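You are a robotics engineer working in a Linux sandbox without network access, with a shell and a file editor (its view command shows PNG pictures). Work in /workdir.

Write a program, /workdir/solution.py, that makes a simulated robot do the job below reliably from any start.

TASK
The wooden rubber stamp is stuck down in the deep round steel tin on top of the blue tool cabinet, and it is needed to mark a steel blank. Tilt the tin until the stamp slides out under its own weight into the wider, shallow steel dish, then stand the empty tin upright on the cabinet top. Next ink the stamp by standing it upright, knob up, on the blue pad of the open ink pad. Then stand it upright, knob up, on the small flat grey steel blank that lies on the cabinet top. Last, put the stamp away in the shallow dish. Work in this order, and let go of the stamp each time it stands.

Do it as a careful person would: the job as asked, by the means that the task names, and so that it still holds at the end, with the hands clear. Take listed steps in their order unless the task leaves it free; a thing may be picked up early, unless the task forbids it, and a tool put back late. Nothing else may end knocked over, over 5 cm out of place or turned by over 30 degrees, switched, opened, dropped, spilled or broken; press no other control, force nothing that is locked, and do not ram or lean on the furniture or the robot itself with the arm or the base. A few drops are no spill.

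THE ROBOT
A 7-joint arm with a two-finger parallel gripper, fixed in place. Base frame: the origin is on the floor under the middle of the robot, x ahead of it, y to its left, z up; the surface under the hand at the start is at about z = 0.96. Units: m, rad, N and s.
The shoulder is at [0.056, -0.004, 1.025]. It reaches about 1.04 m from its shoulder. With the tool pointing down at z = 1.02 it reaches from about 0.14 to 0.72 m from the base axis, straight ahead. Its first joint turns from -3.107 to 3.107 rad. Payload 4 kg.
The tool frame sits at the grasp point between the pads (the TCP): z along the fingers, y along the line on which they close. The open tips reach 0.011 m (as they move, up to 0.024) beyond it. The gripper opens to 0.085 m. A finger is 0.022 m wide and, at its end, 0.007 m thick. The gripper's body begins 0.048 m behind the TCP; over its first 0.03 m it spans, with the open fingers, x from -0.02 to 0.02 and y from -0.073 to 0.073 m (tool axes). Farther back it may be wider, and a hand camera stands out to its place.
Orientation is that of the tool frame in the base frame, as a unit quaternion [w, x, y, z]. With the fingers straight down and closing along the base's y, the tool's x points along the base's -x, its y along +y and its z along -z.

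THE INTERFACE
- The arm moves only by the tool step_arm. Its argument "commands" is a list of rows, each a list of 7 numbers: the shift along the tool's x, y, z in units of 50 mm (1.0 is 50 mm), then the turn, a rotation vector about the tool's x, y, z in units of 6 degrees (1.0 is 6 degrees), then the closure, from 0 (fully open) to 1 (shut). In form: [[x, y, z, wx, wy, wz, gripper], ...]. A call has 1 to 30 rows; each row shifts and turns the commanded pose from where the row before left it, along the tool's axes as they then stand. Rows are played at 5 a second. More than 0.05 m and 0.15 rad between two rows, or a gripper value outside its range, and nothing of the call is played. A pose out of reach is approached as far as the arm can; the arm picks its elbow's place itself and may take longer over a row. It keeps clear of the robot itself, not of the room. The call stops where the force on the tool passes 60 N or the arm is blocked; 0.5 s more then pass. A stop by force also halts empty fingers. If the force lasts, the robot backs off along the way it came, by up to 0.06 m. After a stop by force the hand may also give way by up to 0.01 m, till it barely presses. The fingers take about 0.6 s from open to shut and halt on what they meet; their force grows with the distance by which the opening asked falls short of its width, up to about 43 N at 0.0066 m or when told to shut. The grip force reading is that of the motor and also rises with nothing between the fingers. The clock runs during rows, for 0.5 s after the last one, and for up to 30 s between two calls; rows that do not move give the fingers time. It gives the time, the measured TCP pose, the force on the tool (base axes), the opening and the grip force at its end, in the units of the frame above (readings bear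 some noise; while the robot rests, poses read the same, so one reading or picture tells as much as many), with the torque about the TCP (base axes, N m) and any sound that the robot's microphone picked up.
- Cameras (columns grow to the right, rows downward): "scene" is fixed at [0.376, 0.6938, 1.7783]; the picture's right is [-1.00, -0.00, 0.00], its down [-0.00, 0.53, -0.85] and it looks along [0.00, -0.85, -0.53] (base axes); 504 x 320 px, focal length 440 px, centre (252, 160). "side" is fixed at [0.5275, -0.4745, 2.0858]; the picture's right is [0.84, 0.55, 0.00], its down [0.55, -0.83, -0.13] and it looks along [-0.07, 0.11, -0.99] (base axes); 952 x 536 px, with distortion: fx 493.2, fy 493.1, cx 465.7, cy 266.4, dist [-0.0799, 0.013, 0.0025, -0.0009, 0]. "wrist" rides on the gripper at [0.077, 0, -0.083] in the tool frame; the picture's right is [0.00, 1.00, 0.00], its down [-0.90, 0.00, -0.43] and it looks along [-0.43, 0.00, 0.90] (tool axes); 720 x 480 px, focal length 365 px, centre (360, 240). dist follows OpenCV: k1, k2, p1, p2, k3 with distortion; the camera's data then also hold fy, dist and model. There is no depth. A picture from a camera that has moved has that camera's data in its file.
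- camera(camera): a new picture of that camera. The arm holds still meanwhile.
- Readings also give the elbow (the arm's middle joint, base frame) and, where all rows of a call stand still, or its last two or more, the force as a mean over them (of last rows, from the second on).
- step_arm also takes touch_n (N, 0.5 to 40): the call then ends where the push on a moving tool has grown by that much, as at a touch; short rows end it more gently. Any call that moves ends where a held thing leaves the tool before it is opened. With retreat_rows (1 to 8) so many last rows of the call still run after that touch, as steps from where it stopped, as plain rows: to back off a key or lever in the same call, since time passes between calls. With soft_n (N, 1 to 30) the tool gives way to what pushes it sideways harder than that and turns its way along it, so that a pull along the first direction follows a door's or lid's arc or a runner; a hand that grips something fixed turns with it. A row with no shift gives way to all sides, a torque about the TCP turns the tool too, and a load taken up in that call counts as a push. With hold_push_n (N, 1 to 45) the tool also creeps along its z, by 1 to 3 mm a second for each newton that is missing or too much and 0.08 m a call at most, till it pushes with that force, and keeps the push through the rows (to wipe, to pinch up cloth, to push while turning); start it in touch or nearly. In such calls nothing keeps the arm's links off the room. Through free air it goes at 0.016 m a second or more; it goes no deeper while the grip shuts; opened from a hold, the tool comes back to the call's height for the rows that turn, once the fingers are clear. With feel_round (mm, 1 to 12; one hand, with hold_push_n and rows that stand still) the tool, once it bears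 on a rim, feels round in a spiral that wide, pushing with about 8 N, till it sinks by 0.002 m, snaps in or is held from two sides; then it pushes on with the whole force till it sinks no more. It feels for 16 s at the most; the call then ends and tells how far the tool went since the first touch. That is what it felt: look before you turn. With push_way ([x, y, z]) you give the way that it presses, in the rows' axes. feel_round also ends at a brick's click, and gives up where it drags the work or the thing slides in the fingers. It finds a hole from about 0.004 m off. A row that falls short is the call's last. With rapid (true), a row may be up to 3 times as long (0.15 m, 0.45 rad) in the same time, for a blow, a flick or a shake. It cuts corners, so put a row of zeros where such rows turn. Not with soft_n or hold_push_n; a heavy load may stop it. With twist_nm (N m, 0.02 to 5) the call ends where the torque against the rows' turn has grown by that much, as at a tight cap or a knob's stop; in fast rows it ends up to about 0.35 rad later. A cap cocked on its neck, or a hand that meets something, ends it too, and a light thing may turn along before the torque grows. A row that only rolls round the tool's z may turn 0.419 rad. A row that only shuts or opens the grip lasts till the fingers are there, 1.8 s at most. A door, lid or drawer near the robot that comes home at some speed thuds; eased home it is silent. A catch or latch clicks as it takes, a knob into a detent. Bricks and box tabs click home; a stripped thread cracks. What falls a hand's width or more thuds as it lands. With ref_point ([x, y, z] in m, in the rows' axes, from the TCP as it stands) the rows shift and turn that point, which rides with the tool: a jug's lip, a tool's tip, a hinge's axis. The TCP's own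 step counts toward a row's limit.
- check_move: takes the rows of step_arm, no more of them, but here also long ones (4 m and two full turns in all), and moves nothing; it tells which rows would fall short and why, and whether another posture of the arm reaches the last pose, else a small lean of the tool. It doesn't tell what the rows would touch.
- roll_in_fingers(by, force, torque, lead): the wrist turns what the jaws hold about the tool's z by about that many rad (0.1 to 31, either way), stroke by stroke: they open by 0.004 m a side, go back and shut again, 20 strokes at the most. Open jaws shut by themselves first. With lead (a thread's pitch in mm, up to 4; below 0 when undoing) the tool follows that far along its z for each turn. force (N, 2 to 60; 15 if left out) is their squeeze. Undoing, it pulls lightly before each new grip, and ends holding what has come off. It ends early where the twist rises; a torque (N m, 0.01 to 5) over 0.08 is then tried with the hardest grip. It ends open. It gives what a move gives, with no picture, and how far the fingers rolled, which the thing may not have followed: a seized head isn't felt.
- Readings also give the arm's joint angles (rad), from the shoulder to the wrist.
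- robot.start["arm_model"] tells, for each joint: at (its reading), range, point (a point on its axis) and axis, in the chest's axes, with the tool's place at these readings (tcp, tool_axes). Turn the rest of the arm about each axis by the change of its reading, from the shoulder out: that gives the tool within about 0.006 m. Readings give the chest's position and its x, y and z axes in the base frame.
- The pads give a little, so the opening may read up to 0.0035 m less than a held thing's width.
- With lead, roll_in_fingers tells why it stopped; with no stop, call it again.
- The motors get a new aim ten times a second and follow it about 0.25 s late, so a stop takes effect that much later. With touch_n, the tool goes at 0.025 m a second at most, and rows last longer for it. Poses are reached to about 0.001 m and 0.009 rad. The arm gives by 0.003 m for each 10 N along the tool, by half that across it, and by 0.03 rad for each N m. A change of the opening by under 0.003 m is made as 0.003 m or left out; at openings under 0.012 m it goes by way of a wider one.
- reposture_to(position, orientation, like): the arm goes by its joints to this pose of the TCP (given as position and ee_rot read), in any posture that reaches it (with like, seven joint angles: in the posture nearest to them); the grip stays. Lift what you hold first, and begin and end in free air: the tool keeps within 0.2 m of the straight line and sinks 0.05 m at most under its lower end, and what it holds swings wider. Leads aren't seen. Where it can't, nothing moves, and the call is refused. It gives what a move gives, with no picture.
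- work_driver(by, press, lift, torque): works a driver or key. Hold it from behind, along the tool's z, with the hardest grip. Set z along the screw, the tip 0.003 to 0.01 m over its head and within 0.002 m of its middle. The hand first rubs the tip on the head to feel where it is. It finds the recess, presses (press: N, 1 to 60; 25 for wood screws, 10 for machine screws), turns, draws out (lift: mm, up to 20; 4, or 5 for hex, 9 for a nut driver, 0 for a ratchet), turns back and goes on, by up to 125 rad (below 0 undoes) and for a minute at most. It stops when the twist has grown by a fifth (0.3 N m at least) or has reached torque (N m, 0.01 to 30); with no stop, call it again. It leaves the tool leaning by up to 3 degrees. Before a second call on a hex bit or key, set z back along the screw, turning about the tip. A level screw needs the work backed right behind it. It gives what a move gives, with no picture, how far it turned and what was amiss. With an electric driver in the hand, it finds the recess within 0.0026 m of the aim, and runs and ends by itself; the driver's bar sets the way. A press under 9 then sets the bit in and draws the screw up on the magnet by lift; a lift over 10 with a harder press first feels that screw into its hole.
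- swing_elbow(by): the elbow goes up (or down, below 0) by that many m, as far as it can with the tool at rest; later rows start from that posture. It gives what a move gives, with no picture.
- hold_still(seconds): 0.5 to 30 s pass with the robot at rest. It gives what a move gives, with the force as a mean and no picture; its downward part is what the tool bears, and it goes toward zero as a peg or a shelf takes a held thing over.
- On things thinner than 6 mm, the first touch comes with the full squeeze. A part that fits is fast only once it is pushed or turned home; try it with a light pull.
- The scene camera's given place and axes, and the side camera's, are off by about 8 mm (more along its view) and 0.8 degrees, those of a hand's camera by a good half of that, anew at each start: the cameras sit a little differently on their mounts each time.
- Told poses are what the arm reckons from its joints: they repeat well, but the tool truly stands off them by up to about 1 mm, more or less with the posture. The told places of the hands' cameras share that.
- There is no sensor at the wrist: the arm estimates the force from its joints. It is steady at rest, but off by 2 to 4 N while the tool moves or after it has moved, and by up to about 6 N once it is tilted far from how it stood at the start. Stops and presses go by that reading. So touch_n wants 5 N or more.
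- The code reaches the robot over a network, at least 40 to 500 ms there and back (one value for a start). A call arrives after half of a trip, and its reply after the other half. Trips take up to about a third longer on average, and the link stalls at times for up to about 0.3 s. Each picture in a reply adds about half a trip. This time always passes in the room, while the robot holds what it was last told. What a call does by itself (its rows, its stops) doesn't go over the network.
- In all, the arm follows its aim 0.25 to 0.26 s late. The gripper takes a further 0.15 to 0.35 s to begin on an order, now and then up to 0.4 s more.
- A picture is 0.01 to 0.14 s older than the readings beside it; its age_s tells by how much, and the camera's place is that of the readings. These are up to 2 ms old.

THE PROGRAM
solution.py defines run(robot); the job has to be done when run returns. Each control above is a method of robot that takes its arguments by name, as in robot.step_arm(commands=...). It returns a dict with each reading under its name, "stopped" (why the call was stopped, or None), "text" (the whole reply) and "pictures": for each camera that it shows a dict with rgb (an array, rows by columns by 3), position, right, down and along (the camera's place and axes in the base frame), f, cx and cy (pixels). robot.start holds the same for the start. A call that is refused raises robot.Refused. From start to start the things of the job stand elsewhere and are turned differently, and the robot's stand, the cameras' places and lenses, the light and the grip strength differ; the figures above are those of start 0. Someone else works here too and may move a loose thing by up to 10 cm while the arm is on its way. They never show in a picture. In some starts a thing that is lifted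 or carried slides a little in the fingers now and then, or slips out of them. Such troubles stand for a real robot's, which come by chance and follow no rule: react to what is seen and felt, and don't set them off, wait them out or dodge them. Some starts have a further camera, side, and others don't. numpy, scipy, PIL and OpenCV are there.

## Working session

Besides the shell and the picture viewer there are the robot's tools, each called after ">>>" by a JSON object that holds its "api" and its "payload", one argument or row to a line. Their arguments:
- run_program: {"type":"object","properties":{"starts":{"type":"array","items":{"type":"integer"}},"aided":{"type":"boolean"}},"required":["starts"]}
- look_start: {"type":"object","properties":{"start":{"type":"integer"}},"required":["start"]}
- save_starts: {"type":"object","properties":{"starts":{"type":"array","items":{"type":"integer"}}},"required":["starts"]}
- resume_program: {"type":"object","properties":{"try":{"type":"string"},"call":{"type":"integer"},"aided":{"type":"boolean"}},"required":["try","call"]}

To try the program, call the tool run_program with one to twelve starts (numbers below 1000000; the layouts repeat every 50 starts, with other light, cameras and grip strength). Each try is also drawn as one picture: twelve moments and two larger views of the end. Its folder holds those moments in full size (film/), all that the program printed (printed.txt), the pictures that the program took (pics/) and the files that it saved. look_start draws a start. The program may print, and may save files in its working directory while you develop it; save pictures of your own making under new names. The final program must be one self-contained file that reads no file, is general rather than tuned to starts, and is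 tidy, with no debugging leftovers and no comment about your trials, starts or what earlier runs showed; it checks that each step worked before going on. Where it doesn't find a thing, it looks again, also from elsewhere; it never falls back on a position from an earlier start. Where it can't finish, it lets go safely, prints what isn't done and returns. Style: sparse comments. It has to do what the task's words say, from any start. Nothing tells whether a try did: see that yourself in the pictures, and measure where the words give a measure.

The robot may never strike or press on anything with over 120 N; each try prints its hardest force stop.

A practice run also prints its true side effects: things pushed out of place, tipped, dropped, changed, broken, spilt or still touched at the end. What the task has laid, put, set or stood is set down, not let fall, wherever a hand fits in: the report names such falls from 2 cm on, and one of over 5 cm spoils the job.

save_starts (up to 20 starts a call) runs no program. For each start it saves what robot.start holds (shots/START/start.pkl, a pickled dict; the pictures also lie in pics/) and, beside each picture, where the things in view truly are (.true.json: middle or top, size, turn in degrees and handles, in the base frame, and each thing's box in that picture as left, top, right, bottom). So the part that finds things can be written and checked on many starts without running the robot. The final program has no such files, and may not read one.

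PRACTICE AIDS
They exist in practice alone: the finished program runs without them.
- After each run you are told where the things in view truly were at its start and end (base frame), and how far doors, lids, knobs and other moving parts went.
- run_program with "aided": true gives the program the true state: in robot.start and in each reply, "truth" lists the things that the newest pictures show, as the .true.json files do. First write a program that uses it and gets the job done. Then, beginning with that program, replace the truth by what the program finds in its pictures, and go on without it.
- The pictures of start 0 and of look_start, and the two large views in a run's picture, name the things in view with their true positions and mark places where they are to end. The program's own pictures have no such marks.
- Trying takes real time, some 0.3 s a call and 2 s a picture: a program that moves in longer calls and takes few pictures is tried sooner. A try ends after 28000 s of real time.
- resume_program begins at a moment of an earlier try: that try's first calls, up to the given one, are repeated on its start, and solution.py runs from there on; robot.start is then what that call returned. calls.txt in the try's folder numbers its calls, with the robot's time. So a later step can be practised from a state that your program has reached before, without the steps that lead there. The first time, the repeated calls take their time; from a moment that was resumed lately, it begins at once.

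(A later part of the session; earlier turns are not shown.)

```bash
cd /workdir; ls; cat build.sh; cat src/a_geom.py src/dbg.py src/b_arm.py
```

```text
build.sh
exp2.py
exp3.py
exphead.py
explib.py
lib0.py
mont.py
o.txt
pics
res.pkl
runs
shots
solution.py
src
start0
t1.py
t2.py
t3.py
t4.py
t5.py
tab.py
tv.py
v
vlib.py
#!/bin/bash
cd /workdir
if [ "$1" = final ]; then cat src/a_geom.py src/b_arm.py src/c_vision.py src/d_fit.py src/e_room.py src/f_job.py | grep -v '#DBG' > solution.py
else cat src/a_geom.py src/dbg.py src/b_arm.py src/c_vision.py src/d_fit.py src/e_room.py src/f_job.py > solution.py; cp solution.py lib0.py; fi
python3 -m py_compile solution.py
"""Pour the stamp out of its tin, stand it on the ink pad and on the blank, and put it in the dish."""
import cv2
import numpy as np
from scipy import ndimage
from scipy.optimize import least_squares
from scipy.spatial.transform import Rotation

TOP = 0.96
CABINET = (0.656, 0.436)
TIN_R, TIN_H = 0.055, 0.075
DISH_R, DISH_H, DISH_FLOOR_R, DISH_FLOOR = 0.074, 0.042, 0.058, 0.014
TAPE_R, TAPE_H = 0.056, 0.025
PAD, PAD_H = (0.100, 0.063), 0.013
BLANK, BLANK_H = (0.100, 0.050), 0.008
KNOB, KNOB_R, NECK = 0.061, 0.016, 0.031
OPEN = 0.085
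UP = np.array([0.0, 0.0, 1.0])
DEG = np.pi / 180


class Trouble(Exception):
    """A step that did not work."""


# ---------------------------------------------------------------- geometry

def pose(p=(0, 0, 0), R=np.eye(3)):
    p, R = np.asarray(p, float), np.asarray(R, float)
    T = np.zeros(np.broadcast_shapes(p.shape[:-1], R.shape[:-2]) + (4, 4))
    T[..., :3, :3], T[..., :3, 3], T[..., 3, 3] = R, p, 1
    return T


def turn(axis, angle):
    """Turn about coordinate axis 0, 1 or 2."""
    angle = np.asarray(angle, float)
    i, j = (axis + 1) % 3, (axis + 2) % 3
    T = np.zeros(angle.shape + (4, 4))
    T[..., 3, 3] = T[..., axis, axis] = 1
    T[..., i, i] = T[..., j, j] = np.cos(angle)
    T[..., j, i] = np.sin(angle)
    T[..., i, j] = -T[..., j, i]
    return T


def shift(x=0.0, y=0.0, z=0.0):
    return pose(np.stack(np.broadcast_arrays(x, y, z), -1))


def twist(v):
    """Pose from a shift and a rotation vector."""
    return pose(v[:3], Rotation.from_rotvec(v[3:6]).as_matrix())


def inv(T):
    return np.linalg.inv(T)


def apply(T, points):
    return np.asarray(points) @ np.swapaxes(T[..., :3, :3], -1, -2) + T[..., None, :3, 3]


def rotvec(T):
    return Rotation.from_matrix(T[..., :3, :3]).as_rotvec()


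def norm(v):
    return np.linalg.norm(v, axis=-1)


def wrap(angle, period=2 * np.pi):
    return (angle + period / 2) % period - period / 2


def bearing(v):
    return np.arctan2(v[..., 1], v[..., 0])


def tilt(T):
    return np.arccos(np.clip(T[..., 2, 2], -1, 1))


def standing(x, y, yaw=0.0, z=TOP):
    return shift(x, y, z) @ turn(2, yaw)


def hand_down(yaw, lean=0.0):
    """Fingers down with the camera towards yaw, then leant so that they point that way."""
    return turn(2, yaw) @ turn(0, np.pi) @ turn(1, lean)


def subdivide(start, poses, step, angle):
    out = []
    for T in poses:
        d, w = T[:3, 3] - start[:3, 3], rotvec(inv(start) @ T)
        n = max(1, int(np.ceil(max(norm(d) / step, norm(w) / angle))))
        t = np.arange(1, n + 1)[:, None] / n
        out.extend(pose(start[:3, 3] + t * d, start[:3, :3] @ Rotation.from_rotvec(t * w).as_matrix()))
        start = T
    return np.array(out)


def ring(radius, z=0.0, n=48):
    a = np.arange(n) * 2 * np.pi / n
    return np.stack([radius * np.cos(a), radius * np.sin(a), np.full(n, z)], -1)


def grid(*axes):
    return [a.ravel() for a in np.meshgrid(*axes, indexing="ij")]


import pickle, time
USUAL = ('stopped', 'text', 't', 'position', 'ee_rot', 'contact_force', 'ft_torque', 'width', 'grip_force', 'joint angles', 'elbow', "joints allow a turn about the tool's z of", 'chest position', 'chest axes', 'truth', 'pictures')
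def log(*a):
    print(*[np.round(x, 3).tolist() if isinstance(x, (np.ndarray, float, np.floating)) else x for x in a if not (x is None or (isinstance(x, list) and not x))])

# ---------------------------------------------------------------- the arm

def tip_reach(width):
    return np.interp(width, [0.0, 0.025, 0.047, 0.065, OPEN], [0.024, 0.024, 0.022, 0.018, 0.011])


def hand_balls(width):
    """Balls (x, y, z, radius) in the tool frame that cover the hand; the pads come first."""
    half, tip = width / 2, tip_reach(width)
    pads = [(x, s * (half + y), tip - z, 0.004) for s in (-1, 1) for x in (-0.007, 0.007)
            for y, z in ((0.004, 0.004), (0.004, 0.018), (0.004, 0.032), (0.009, 0.011), (0.009, 0.025))]
    links = []
    for s in (-1, 1):
        for t in np.linspace(0, 1, 4):
            inner = (1 - t) * np.array([half + 0.007, tip - 0.046]) + t * np.array([0.013, -0.075])
            outer = (1 - t) * np.array([half + 0.022, tip - 0.047]) + t * np.array([0.062, -0.08])
            links += [(x, s * inner[0], inner[1], 0.008) for x in (-0.011, 0.011)]
            links += [(x, s * outer[0], outer[1], 0.008) for x in (-0.006, 0.006)]
    body = [(0, y, -0.07, 0.022) for y in (-0.018, 0.018)]
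    body += [(0, 0, z, 0.04) for z in np.arange(-0.115, -0.28, -0.04)] + [(0, 0, -0.31, 0.055)]
    body += [(0.083, 0, -0.1, 0.021), (0.05, 0, -0.112, 0.01)]
    body += [(-0.044, y, z, 0.016) for y in (-0.009, 0.009) for z in (-0.093, -0.114)]
    body += [(0.058, y, -0.155, 0.023) for y in (-0.028, 0, 0.028)]
    return np.array(pads + links + body)


PAD_BALLS = 20


class Kinematics:
    """The arm as shoulder, elbow and wrist; it follows rows with the least joint motion."""

    def __init__(self, start):
        model = start["arm_model"]
        point = np.array(model["point"])
        self.shoulder = np.array(start["chest position"]) + [point[0, 0], point[0, 1], point[1, 2]]
        self.upper, self.fore = norm(point[3] - point[1]), norm(point[5] - point[3])
        self.hand = norm(model["tcp"] - point[5])
        self.low, self.high = np.array(model["range"]).T
        self.low[3] = 0.2

    def chain(self, q):
        upper = turn(2, q[..., 0]) @ turn(1, q[..., 1])
        fore = upper @ turn(2, -q[..., 2]) @ turn(1, q[..., 3])
        wrist = fore @ turn(2, -q[..., 4])
        T = wrist @ turn(1, q[..., 5]) @ turn(2, np.pi - q[..., 6])
        e = self.shoulder + self.upper * upper[..., :3, 2]
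        w = e + self.fore * fore[..., :3, 2]
        T[..., :3, 3] = w + self.hand * T[..., :3, 2]
        return T, e, w, (upper, fore, wrist)

    def solve(self, T, branch):
        """Joints with the elbow up; branch is the sign of the wrist's bend."""
        w = T[..., :3, 3] - self.hand * T[..., :3, 2] - self.shoulder
        c = (norm(w) ** 2 - self.upper ** 2 - self.fore ** 2) / (2 * self.upper * self.fore)
        q4 = np.arccos(np.clip(c, -1, 1))
        q1 = bearing(w)
        q2 = np.arctan2(norm(w[..., :2]), w[..., 2]) - np.arctan2(
            self.fore * np.sin(q4), self.upper + self.fore * np.cos(q4))
        M = turn(1, -q2 - q4) @ turn(2, -q1) @ T @ turn(2, np.pi)
        q5 = -np.arctan2(branch * M[..., 1, 2], branch * M[..., 0, 2])
        q7 = -np.arctan2(branch * M[..., 2, 1], -branch * M[..., 2, 0])
        return np.stack([q1, q2, 0 * q1, q4, q5, branch * tilt(M), q7], -1)

    def margin(self, q):
        """Room to the joints' ends; the rolling joints drift, so they need more."""
        room = np.minimum(q - self.low, self.high - q)
        return (room * [1, 1, 0.5, 1, 0.5, 1.5, 0.5]).min(-1)

    def ease(self, T):
        return np.maximum(self.margin(self.solve(T, 1)), self.margin(self.solve(T, -1)))

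    def follow(self, q, poses):
        out = []
        for goal in subdivide(self.chain(q)[0], poses, 0.025, 0.1):
            for _ in range(2):
                T, e, w, (upper, fore, wrist) = self.chain(q)
                axes = np.array([UP, upper[:3, 1], -upper[:3, 2], fore[:3, 1], -fore[:3, 2],
                                 wrist[:3, 1], -T[:3, 2]])
                pivots = np.array([self.shoulder] * 3 + [e, e, w, w])
                J = np.hstack([np.cross(axes, T[:3, 3] - pivots), axes]).T
                miss = np.r_[goal[:3, 3] - T[:3, 3], rotvec(goal @ inv(T))]
                q = q + J.T @ np.linalg.solve(J @ J.T + 1e-5 * np.eye(6), miss)
            out.append(q)
        return np.array(out)


class Arm:
    def __init__(self, robot):
        self.robot = robot
        self.kin = Kinematics(robot.start)
        self.closure = 0.0
        self.read(robot.start)
        self.aim = self.T

    def read(self, reply):
        w, x, y, z = reply["ee_rot"]
        self.T = pose(reply["position"], Rotation.from_quat([x, y, z, w]).as_matrix())
        self.q = np.array(reply["joint angles"])
        self.width = reply["width"]
        self.force = np.array(reply["contact_force"])
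        self.stopped = reply["stopped"]
        self.reply = reply  #DBG

    def move(self, poses, step=0.03, angle=0.12, **options):
        """Go through the poses; False if the arm stopped or fell short."""
        path = subdivide(self.aim, poses, step, angle)
        for part in np.array_split(path, (len(path) + 27) // 28):
            part = subdivide(self.aim, part, 0.048, 0.145)[:30]
            steps = inv(np.concatenate([[self.aim], part[:-1]])) @ part
            rows = np.c_[steps[:, :3, 3] / 0.05, rotvec(steps) / (6 * DEG), np.full(len(part), self.closure)]
            self.read(self.robot.step_arm(commands=rows.tolist(), **options))
            miss = inv(self.T) @ part[-1]
            log('move', len(rows), 't', self.reply['t'], 'miss', miss[:3, 3] * 1000, rotvec(miss), 'q', self.q, 'F', self.force, 'w', self.width, self.stopped, [(k, v) for k, v in self.reply.items() if k not in USUAL and 'stopped' not in k])  #DBG
            if self.stopped or norm(miss[:3, 3]) > 0.01 or norm(rotvec(miss)) > 0.06:
                self.aim = self.T
                return False
            self.aim = part[-1]
        return True

    def grip(self, width):
        self.closure = float(np.clip(1 - width / OPEN, 0, 1))
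        self.read(self.robot.step_arm(commands=[[0, 0, 0, 0, 0, 0, self.closure]]))
        log('grip', width, self.width, self.reply['grip_force'], self.force, self.stopped, [(k, v) for k, v in self.reply.items() if k not in USUAL])  #DBG

    def raise_elbow(self):
        if abs(self.q[2]) > 0.25:
            self.read(self.robot.swing_elbow(by=0.4))
            log('elbow', self.q, self.reply['t'], self.stopped)  #DBG
```

```bash
cd /workdir; cat src/c_vision.py src/d_fit.py
```

```text
# ---------------------------------------------------------------- pictures

def camera_pose(picture):
    axes = np.c_[picture["right"], picture["down"], picture["along"]]
    return pose(picture["position"], Rotation.from_matrix(axes).as_matrix())


def blur(image, sigma):
    return cv2.GaussianBlur(image, (0, 0), sigma)


def sample(image, uv):
    return ndimage.map_coordinates(image, [uv[..., 1], uv[..., 0]], order=1, mode="constant")


def slopes(image, sigma):
    soft = blur(image, sigma)
    return cv2.Sobel(soft, cv2.CV_32F, 1, 0) / 8, cv2.Sobel(soft, cv2.CV_32F, 0, 1) / 8


def edge_field(rgb, sigma, floor):
    """Cosine and sine of twice the edges' direction, near 1 in size on a clear edge."""
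    gx, gy = slopes(np.log(rgb + 15), 0.8)
    c, s = blur((gx * gx - gy * gy).mean(-1), sigma), blur((2 * gx * gy).mean(-1), sigma)
    size = np.hypot(c, s) + floor ** 2
    return c / size, s / size


def blueness(rgb):
    r, g, b = cv2.split(blur(rgb, 0.8))
    return np.clip(((b - np.maximum(r, g)) / (b + 20) - 0.15) / 0.15, 0, 1)


def climb(score, start, spread, rounds=12, count=120):
    """Random search for the best parameters; score takes one candidate per row."""
    rng = np.random.default_rng(0)
    best, cov = np.array(start, float), np.diag(np.square(spread))
    centre = best
    for _ in range(rounds):
        tries = np.vstack([best, centre, rng.multivariate_normal(centre, cov, count)])
        values = score(tries)
        elite = tries[np.argsort(-values)[:count // 8]]
        cov = 0.35 * cov + 0.65 * (elite - centre).T @ (elite - centre) / len(elite)
        best, centre = elite[0], elite.mean(0)
    return best, values.max()


class View:
    def __init__(self, picture, T=None, hand=None, width=OPEN):
        self.rgb = np.asarray(picture["rgb"], np.float32)
        self.T = camera_pose(picture) if T is None else T
        self.focal = np.array([picture["f"], picture.get("fy", picture["f"])])
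        self.centre = np.array([picture["cx"], picture["cy"]]) - 0.5
        self.dist = picture.get("dist")
        self.hand = hand
        self.free = np.zeros(self.rgb.shape[:2], np.float32)
        self.free[3:-3, 3:-3] = 1
        if hand is not None:
            self.mask_fingers(width)

    def mask_fingers(self, width):
        half, tip = width / 2, tip_reach(width)
        for side in (-1, 1):
            for wide, near, far, back, front in ((0.012, -0.0005, 0.0085, 0.04, -0.001),
                                                 (0.011, 0.007, 0.015, 0.04, 0.005),
                                                 (0.02, -0.002, 0.032, 0.052, 0.036),
                                                 (0.02, -0.004, 0.05, 0.07, 0.046)):
                corners = np.stack(grid([-wide, wide], side * (half + np.array([near, far])),
                                        [tip - back, tip - front]), -1)
                self.hide(apply(self.hand, corners))

    def hide(self, points):
        cv2.fillConvexPoly(self.free, cv2.convexHull(self.project(points).round().astype(np.int32)), 0)

    def lens(self, local):
        xy = local[..., :2] / np.maximum(local[..., 2:], 0.01)
        if self.dist is not None:
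            k1, k2, p1, p2, k3 = self.dist
            x, y = np.clip(np.moveaxis(xy, -1, 0), -1.5, 1.5)
            r = x * x + y * y
            g = 1 + r * (k1 + r * (k2 + r * k3))
            xy = np.stack([x * g + 2 * p1 * x * y + p2 * (r + 2 * x * x),
                           y * g + 2 * p2 * x * y + p1 * (r + 2 * y * y)], -1)
        return xy * self.focal + self.centre

    def project(self, points):
        return self.lens((points - self.T[:3, 3]) @ self.T[:3, :3])

    def on_plane(self, uv, z):
        ray = self.T[:3, :3] @ np.r_[(uv - self.centre) / self.focal, 1]
        return self.T[:3, 3] + ray * (z - self.T[2, 3]) / ray[2]

    def from_above(self, x, y, z):
        """The level plane at z, and how much of it is in sight."""
        uv = self.project(np.stack(np.broadcast_arrays(x, y, z), -1)).astype(np.float32)
        rgb = cv2.remap(self.rgb, uv, None, cv2.INTER_LINEAR, borderMode=cv2.BORDER_REPLICATE)
        free = cv2.remap(self.free, uv, None, cv2.INTER_NEAREST)
        return rgb, cv2.erode(free, np.ones((3, 3)))


def calibrate(views, mount):
    """The wrist camera's pose in the tool frame, from the light sides of the open pads."""
    near, far, front, back = 0.0441, 0.0493, 0.0088, -0.026
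    points, inward = [], []
    for side in (-1, 1):
        for z in np.linspace(back + 0.002, front - 0.005, 12):
            points += [(0.011, side * near, z), (0.011, side * far, z)]
            inward += [(0, side, 0), (0, -side, 0)]
        for y in np.linspace(near, far, 6)[1:-1]:
            points += [(0.011, side * y, back), (0.011, side * y, front)]
            inward += [(0, 0, 1), (0, 0, -1)]
    points, inward = np.array(points), np.array(inward)
    red = np.mean([np.log(v.rgb[..., 0] + 15) for v in views], 0)

    def mounts(X):
        return shift(*X[:, :3].T) @ turn(2, X[:, 3]) @ mount

    def score(X, sigma):
        soft = blur(red, sigma)
        inner, outer = (sample(soft, views[0].lens(apply(inv(mounts(X)), points + k * 3e-4 * sigma * inward)))
                        for k in (1, -1))
        return ((inner - outer) / (np.abs(inner - outer) + 0.4)).mean(-1)

    steps = np.arange(-0.015, 0.015, 0.001)
    coarse = np.stack(grid(steps, steps, steps, [0.0]), -1)
    best = coarse[score(coarse, 2.0).argmax()]
    best, value = climb(lambda X: score(X, 1.0), best, [0.0006, 0.0006, 0.0006, 0.005], 20)
    log('calibrated', best * 1000, value)  #DBG
    return mounts(best[None])[0], value


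def outline(shape, yaw, grow=0.0):
    """Points and outward normals of a circle (a radius) or a rectangle (two sides)."""
    if np.isscalar(shape):
        normals = ring(1.0, n=160)[:, :2]
        return normals * (shape + grow), normals
    a, b = np.array(shape) / 2 + grow
    u, v = np.linspace(-a, a, 62)[3:-3], np.linspace(-b, b, 42)[3:-3]
    points = np.r_[np.c_[u, 0 * u + b], np.c_[0 * v + a, v]]
    normals = np.r_[np.c_[0 * u, 0 * u + 1], np.c_[0 * v + 1, 0 * v]]
    R = turn(2, yaw)[:2, :2]
    return np.r_[points, -points] @ R.T, np.r_[normals, -normals] @ R.T


def along_outline(image, points, weights, cell):
    """For every place, the weighted mean of the image at the points about it."""
    n = int(np.abs(points).max() / cell) + 2
    kernel = np.zeros((2 * n + 1, 2 * n + 1), np.float32)
    at = points / cell + n
    base = np.floor(at).astype(int)
    for corner in ((0, 0), (0, 1), (1, 0), (1, 1)):
        share = np.prod(1 - np.abs(base + corner - at), -1)
        np.add.at(kernel, (base[:, 1] + corner[1], base[:, 0] + corner[0]), share * weights / len(points))
    return cv2.filter2D(image, -1, kernel, borderType=cv2.BORDER_CONSTANT)


def best_place(x, y, score, yaws):
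    """The pose on the grid with the highest score(yaw), and that score."""
    def peak(yaw):
        values = score(yaw)
        return values.max(), yaw, values.argmax()

    value, yaw, i = max(map(peak, yaws))
    if len(yaws) > 1:
        value, yaw, i = max(map(peak, yaw + (yaws[1] - yaws[0]) * np.linspace(-0.6, 0.6, 7)))
    return standing(x.flat[i], y.flat[i], yaw), float(value)


def find_cabinet(views, slack):
    """The dark mat in its blue border; the frame's y points away from the robot."""
    cell = 0.006
    x, y = np.meshgrid(np.arange(-0.6, 1.3, cell), np.arange(-1.2, 1.2, cell))
    blue, dark, seen = np.zeros((3,) + x.shape, np.float32)
    for view in views:
        rgb, free = view.from_above(x, y, TOP + 0.008)
        blue += free * blur(cv2.dilate(blueness(rgb), np.ones((slack, slack))), 0.3 + slack / 2)
        dark += free * (1 - blueness(rgb)) * np.clip((130 - rgb.max(-1)) / 40, 0, 1)
        seen += free
    blue, dark = (blue + 0.03) / (seen + 0.1), (dark + 0.08) / (seen + 0.1)

    def score(yaw):
        inside = np.vstack([outline(CABINET, yaw, -g)[0] for g in (0.025, 0.045, 0.1)])
        return along_outline(blue, outline(CABINET, yaw, -0.004)[0], 1, cell) + along_outline(dark, inside, 1, cell)

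    T, value = best_place(x, y, score, np.arange(0, 180, 3) * DEG)
    return (T if T[:3, 1] @ T[:3, 3] > 0 else T @ turn(2, np.pi)), value


SHAPES = {"tape": (TAPE_R, TAPE_H), "pad": (PAD, PAD_H), "dish": (DISH_R, DISH_H),
          "tin": (TIN_R - 0.001, TIN_H), "blank": (BLANK, BLANK_H)}


def find(view, name, cabinet, others, near=None, reach=0.0):
    """Where a thing stands on the cabinet, and how well it matches, from 0 to 1."""
    shape, height = SHAPES[name]
    cell = 0.001 if near is not None and reach < 0.05 else 0.0015
    corners = apply(cabinet, np.stack(grid([-0.34, 0.34], [-0.23, 0.23], [0]), -1))[:, :2]
    low, high = corners.min(0), corners.max(0)
    if near is not None:
        low, high = near[:2, 3] - reach - 0.085, near[:2, 3] + reach + 0.085
    x, y = np.meshgrid(np.arange(low[0], high[0], cell), np.arange(low[1], high[1], cell))
    rgb, free = view.from_above(x, y, TOP + height)
    places = np.stack([x, y, 0 * x], -1)
    inside = np.abs(apply(inv(cabinet), places)[..., :2]) - np.array(CABINET) / 2
    handicap = 2.0 * (inside.max(-1) > (-0.02 if name == "blank" else -0.03))
    if near is not None:
        handicap += 2.0 * (norm(places[..., :2] - near[:2, 3]) > reach)
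    for other, T in others.items():
        if other != name and other in SHAPES and list(SHAPES).index(other) < list(SHAPES).index(name):
            handicap += 0.4 * (norm(places[..., :2] - T[:2, 3]) < 0.05)
            if (name, other) == ("blank", "pad"):
                local = np.abs(apply(inv(T), places))
                handicap += 0.25 * (np.hypot(local[..., 0], local[..., 1] - 0.072) < 0.022)
    blue = blueness(rgb) * free
    c, s = (f * free for f in edge_field(rgb, 0.0012 / cell, 20 * cell))

    def score(yaw):
        points, normals = outline(shape, yaw)
        twice = 2 * bearing(normals)
        seen = np.maximum(along_outline(free, points, 1, cell), 0.7)
        edges = along_outline(c, points, np.cos(twice), cell) + along_outline(s, points, np.sin(twice), cell)
        if name == "tape":
            return along_outline(blue, outline(shape, yaw, -0.008)[0], 1, cell) / seen * 0.6 + 0.4 * edges / seen - \
                along_outline(blue, outline(shape, yaw, -0.03)[0], 1, cell) - handicap
        if name == "pad":
            within = np.vstack([outline(shape, yaw, -g)[0] for g in (0.001, 0.004, 0.018)])
            around = np.vstack([outline(shape, yaw, g)[0] for g in (0.001, 0.004)])
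            return (along_outline(blue, within, 1, cell) - along_outline(blue, around, 1, cell)) / seen - handicap
        return edges / seen - along_outline(blue, outline(shape, yaw, -0.008)[0], 0.5, cell) - handicap

    T, value = best_place(x, y, score, [0.0] if np.isscalar(shape) else np.arange(0, 180, 5) * DEG)
    log('find', name, T[:2, 3], bearing(T[:3, 0]) / DEG, value)  #DBG
    return T, value


# ---------------------------------------------------------------- the stamp and the held tin

def box(x, y, z):
    return np.stack(grid([-x, x], [-y, y], z), -1)


STAMP_PARTS = [
    np.vstack([box(0.029, 0.014, [0.0, 0.017]), box(0.031, 0.0145, [0.0045, 0.0155]),
               box(0.0295, 0.016, [0.0045, 0.0155])]),
    np.vstack([ring(0.0087, 0.017, 12), ring(0.007, 0.034, 12)]),
    np.vstack([ring(r, z, 16) for r, z in ((0.007, 0.034), (0.0147, 0.054), (0.0159, 0.06), (0.015, 0.066),
                                           (0.012, 0.071), (0.008, 0.074), (0.0005, 0.078))])]
STAMP_LABELS = [box(0.026, 0, [0.0045, 0.0155]) + (0, y, 0) for y in (-0.016, 0.016)]
STAMP_POINTS = np.vstack(STAMP_PARTS)
STAMP_MIDDLE = 0.035
TIN_POINTS = np.vstack([ring(TIN_R, z, 36) for z in np.linspace(0, TIN_H, 6)])


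def resting(x, y, yaw, z):
    """The ways in which the stamp rests on a level, with its middle over x, y."""
    sideways = turn(1, np.pi / 2)
    return [standing(x, y, yaw, z + height) @ R @ shift(0, 0, -STAMP_MIDDLE)
            for height, R in ((STAMP_MIDDLE, np.eye(4)), (0.016, sideways @ turn(2, np.pi / 2)),
                              (0.023, turn(1, 105 * DEG)))]


def warmth(view, balance):
    r, g, b = cv2.split(blur(view.rgb * balance, 0.8))
    return (r - b) / (r + g + b + 30)


def wood_spots(view, balance):
    """Middles of the wood-coloured patches, largest first."""
    wood = cv2.morphologyEx(((warmth(view, balance) > 0.11) * view.free).astype(np.uint8),
                            cv2.MORPH_OPEN, np.ones((3, 3)))
    _, _, stats, middles = cv2.connectedComponentsWithStats(cv2.dilate(wood, np.ones((7, 7))))
    return [middles[i] for i in np.argsort(-stats[:, 4]) if i and stats[i, 4] > 250]


class Silhouette:
    """Compares the stamp's outline with the wood-coloured part of a picture about a point."""

    def __init__(self, view, balance, point, span=0.085):
        self.view = view
        self.zoom = 1400 * norm(point - view.T[:3, 3]) / view.focal[0]
        size = int(2 * span * 1400)
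        self.corner = view.project(point) - size / 2 / self.zoom
        warp = np.c_[np.eye(2), -self.corner] * self.zoom
        warm, free = (cv2.warpAffine(a, warp, (size, size)) for a in (warmth(view, balance), view.free))
        core = warm[(warm > 0.1) & (free > 0)]
        level = np.clip(0.5 * np.percentile(core, 70), 0.07, 0.13) if core.size > 100 else 0.1
        self.evidence = (np.clip((warm - level) / 0.035, -1, 1) * free).astype(np.float32)
        self.cuts = np.cumsum([len(p) for p in STAMP_PARTS + STAMP_LABELS])[:-1]
        self.points = np.vstack(STAMP_PARTS + STAMP_LABELS)

    def match(self, poses):
        """For each pose the summed evidence under the stamp, and the area that it covers."""
        uv = (self.view.project(apply(poses, self.points)) - self.corner) * self.zoom
        facing = (inv(poses) @ self.view.T[:, 3])[:, 1] > 0
        out = np.zeros((len(poses), 2))
        for i, points in enumerate((np.clip(uv, -2000, 2000) * 16).astype(np.int32)):
            block, neck, knob, *labels = np.split(points, self.cuts)
            mask = np.zeros(self.evidence.shape, np.uint8)
            for part, value in ((block, 1), (labels[int(facing[i])], 0), (neck, 1), (knob, 1)):
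                cv2.fillConvexPoly(mask, cv2.convexHull(part), value, cv2.LINE_8, 4)
            area = max(cv2.countNonZero(mask), 1)
            out[i] = cv2.mean(self.evidence, mask)[0] * area, area
        return out


def fit_stamp(silhouettes, guesses, spread, pivot=STAMP_MIDDLE, frame=np.eye(4), stiffness=8.0):
    """Refine the guesses by shifts and turns along the frame's axes; gives the pose and its quality."""
    results = []
    for guess in guesses:
        at = pose(apply(guess, [[0, 0, pivot]])[0], frame[:3, :3])

        def poses(X):
            return at @ pose(X[:, :3], Rotation.from_rotvec(X[:, 3:]).as_matrix()) @ inv(at) @ guess

        def score(X):
            return sum(s.match(poses(X))[:, 0] for s in silhouettes) - stiffness * np.square(X / spread).sum(-1)

        best, value = climb(score, np.zeros(6), spread, 14, 80)
        results.append((value, poses(best[None])[0]))
    T = max(results, key=lambda r: r[0])[1]
    quality = min(np.divide(*s.match(T[None])[0]) for s in silhouettes)
    log('stamp fit', apply(T, [[0, 0, 0.039], [0, 0, KNOB]]), 'tilt', tilt(T) / DEG, 'yaw', bearing(T[:3, 0]) / DEG, 'q', quality, np.array([r[0] for r in results]))  #DBG
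    return T, quality


def spot_stamp(view, balance, point, level):
    """The stamp's pose from one picture, given a point near its middle and the level that it rests on."""
    silhouette = Silhouette(view, balance, point)
    offsets = np.arange(-0.016, 0.017, 0.008)
    dx, dy, yaw = grid(offsets, offsets, np.arange(0, 360, 15) * DEG)
    kinds = resting(point[0] + dx, point[1] + dy, yaw, level)
    guesses = [poses[silhouette.match(poses)[:, 0].argmax()] for poses in kinds]
    return fit_stamp([silhouette], guesses, np.array([0.005, 0.005, 0.002, 0.06, 0.06, 0.15]), stiffness=15.0)


def fit_tin(view, guess, spread, frame):
    """Refine the tin's pose by its rim, with shifts and turns about the frame; gives pose and quality."""
    rim = ring(TIN_R - 0.001, TIN_H, 90)

    def poses(X):
        return frame @ pose(X[:, :3], Rotation.from_rotvec(X[:, 3:]).as_matrix()) @ inv(frame) @ guess

    def scorer(sigma):
        c, s = edge_field(view.rgb, sigma, 0.04)

        def score(X):
            uv = view.project(apply(poses(X), rim))
            twice = 2 * bearing(np.roll(uv, 1, -2) - np.roll(uv, -1, -2))
            free = sample(view.free, uv)
            along = -sample(c, uv) * np.cos(twice) - sample(s, uv) * np.sin(twice)
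            return (along * free).sum(-1) / np.maximum(free.sum(-1), 25) - 0.003 * np.square(X / spread).sum(-1)
        return score

    coarse, fine = scorer(4.0), scorer(1.3)
    starts = [np.zeros(6)] + [climb(coarse, np.zeros(6), k * spread, 10, 400)[0] for k in (0.5, 1.5)]
    best, value = max((climb(fine, x, 0.25 * spread, 12, 160) for x in starts), key=lambda r: r[1])
    log('tin fit', best[:3] * 1000, best[3:] / DEG, value, 'centre', apply(poses(best[None])[0], [[0, 0, TIN_H / 2]])[0], tilt(poses(best[None])[0]) / DEG)  #DBG
    return poses(best[None])[0], value
```

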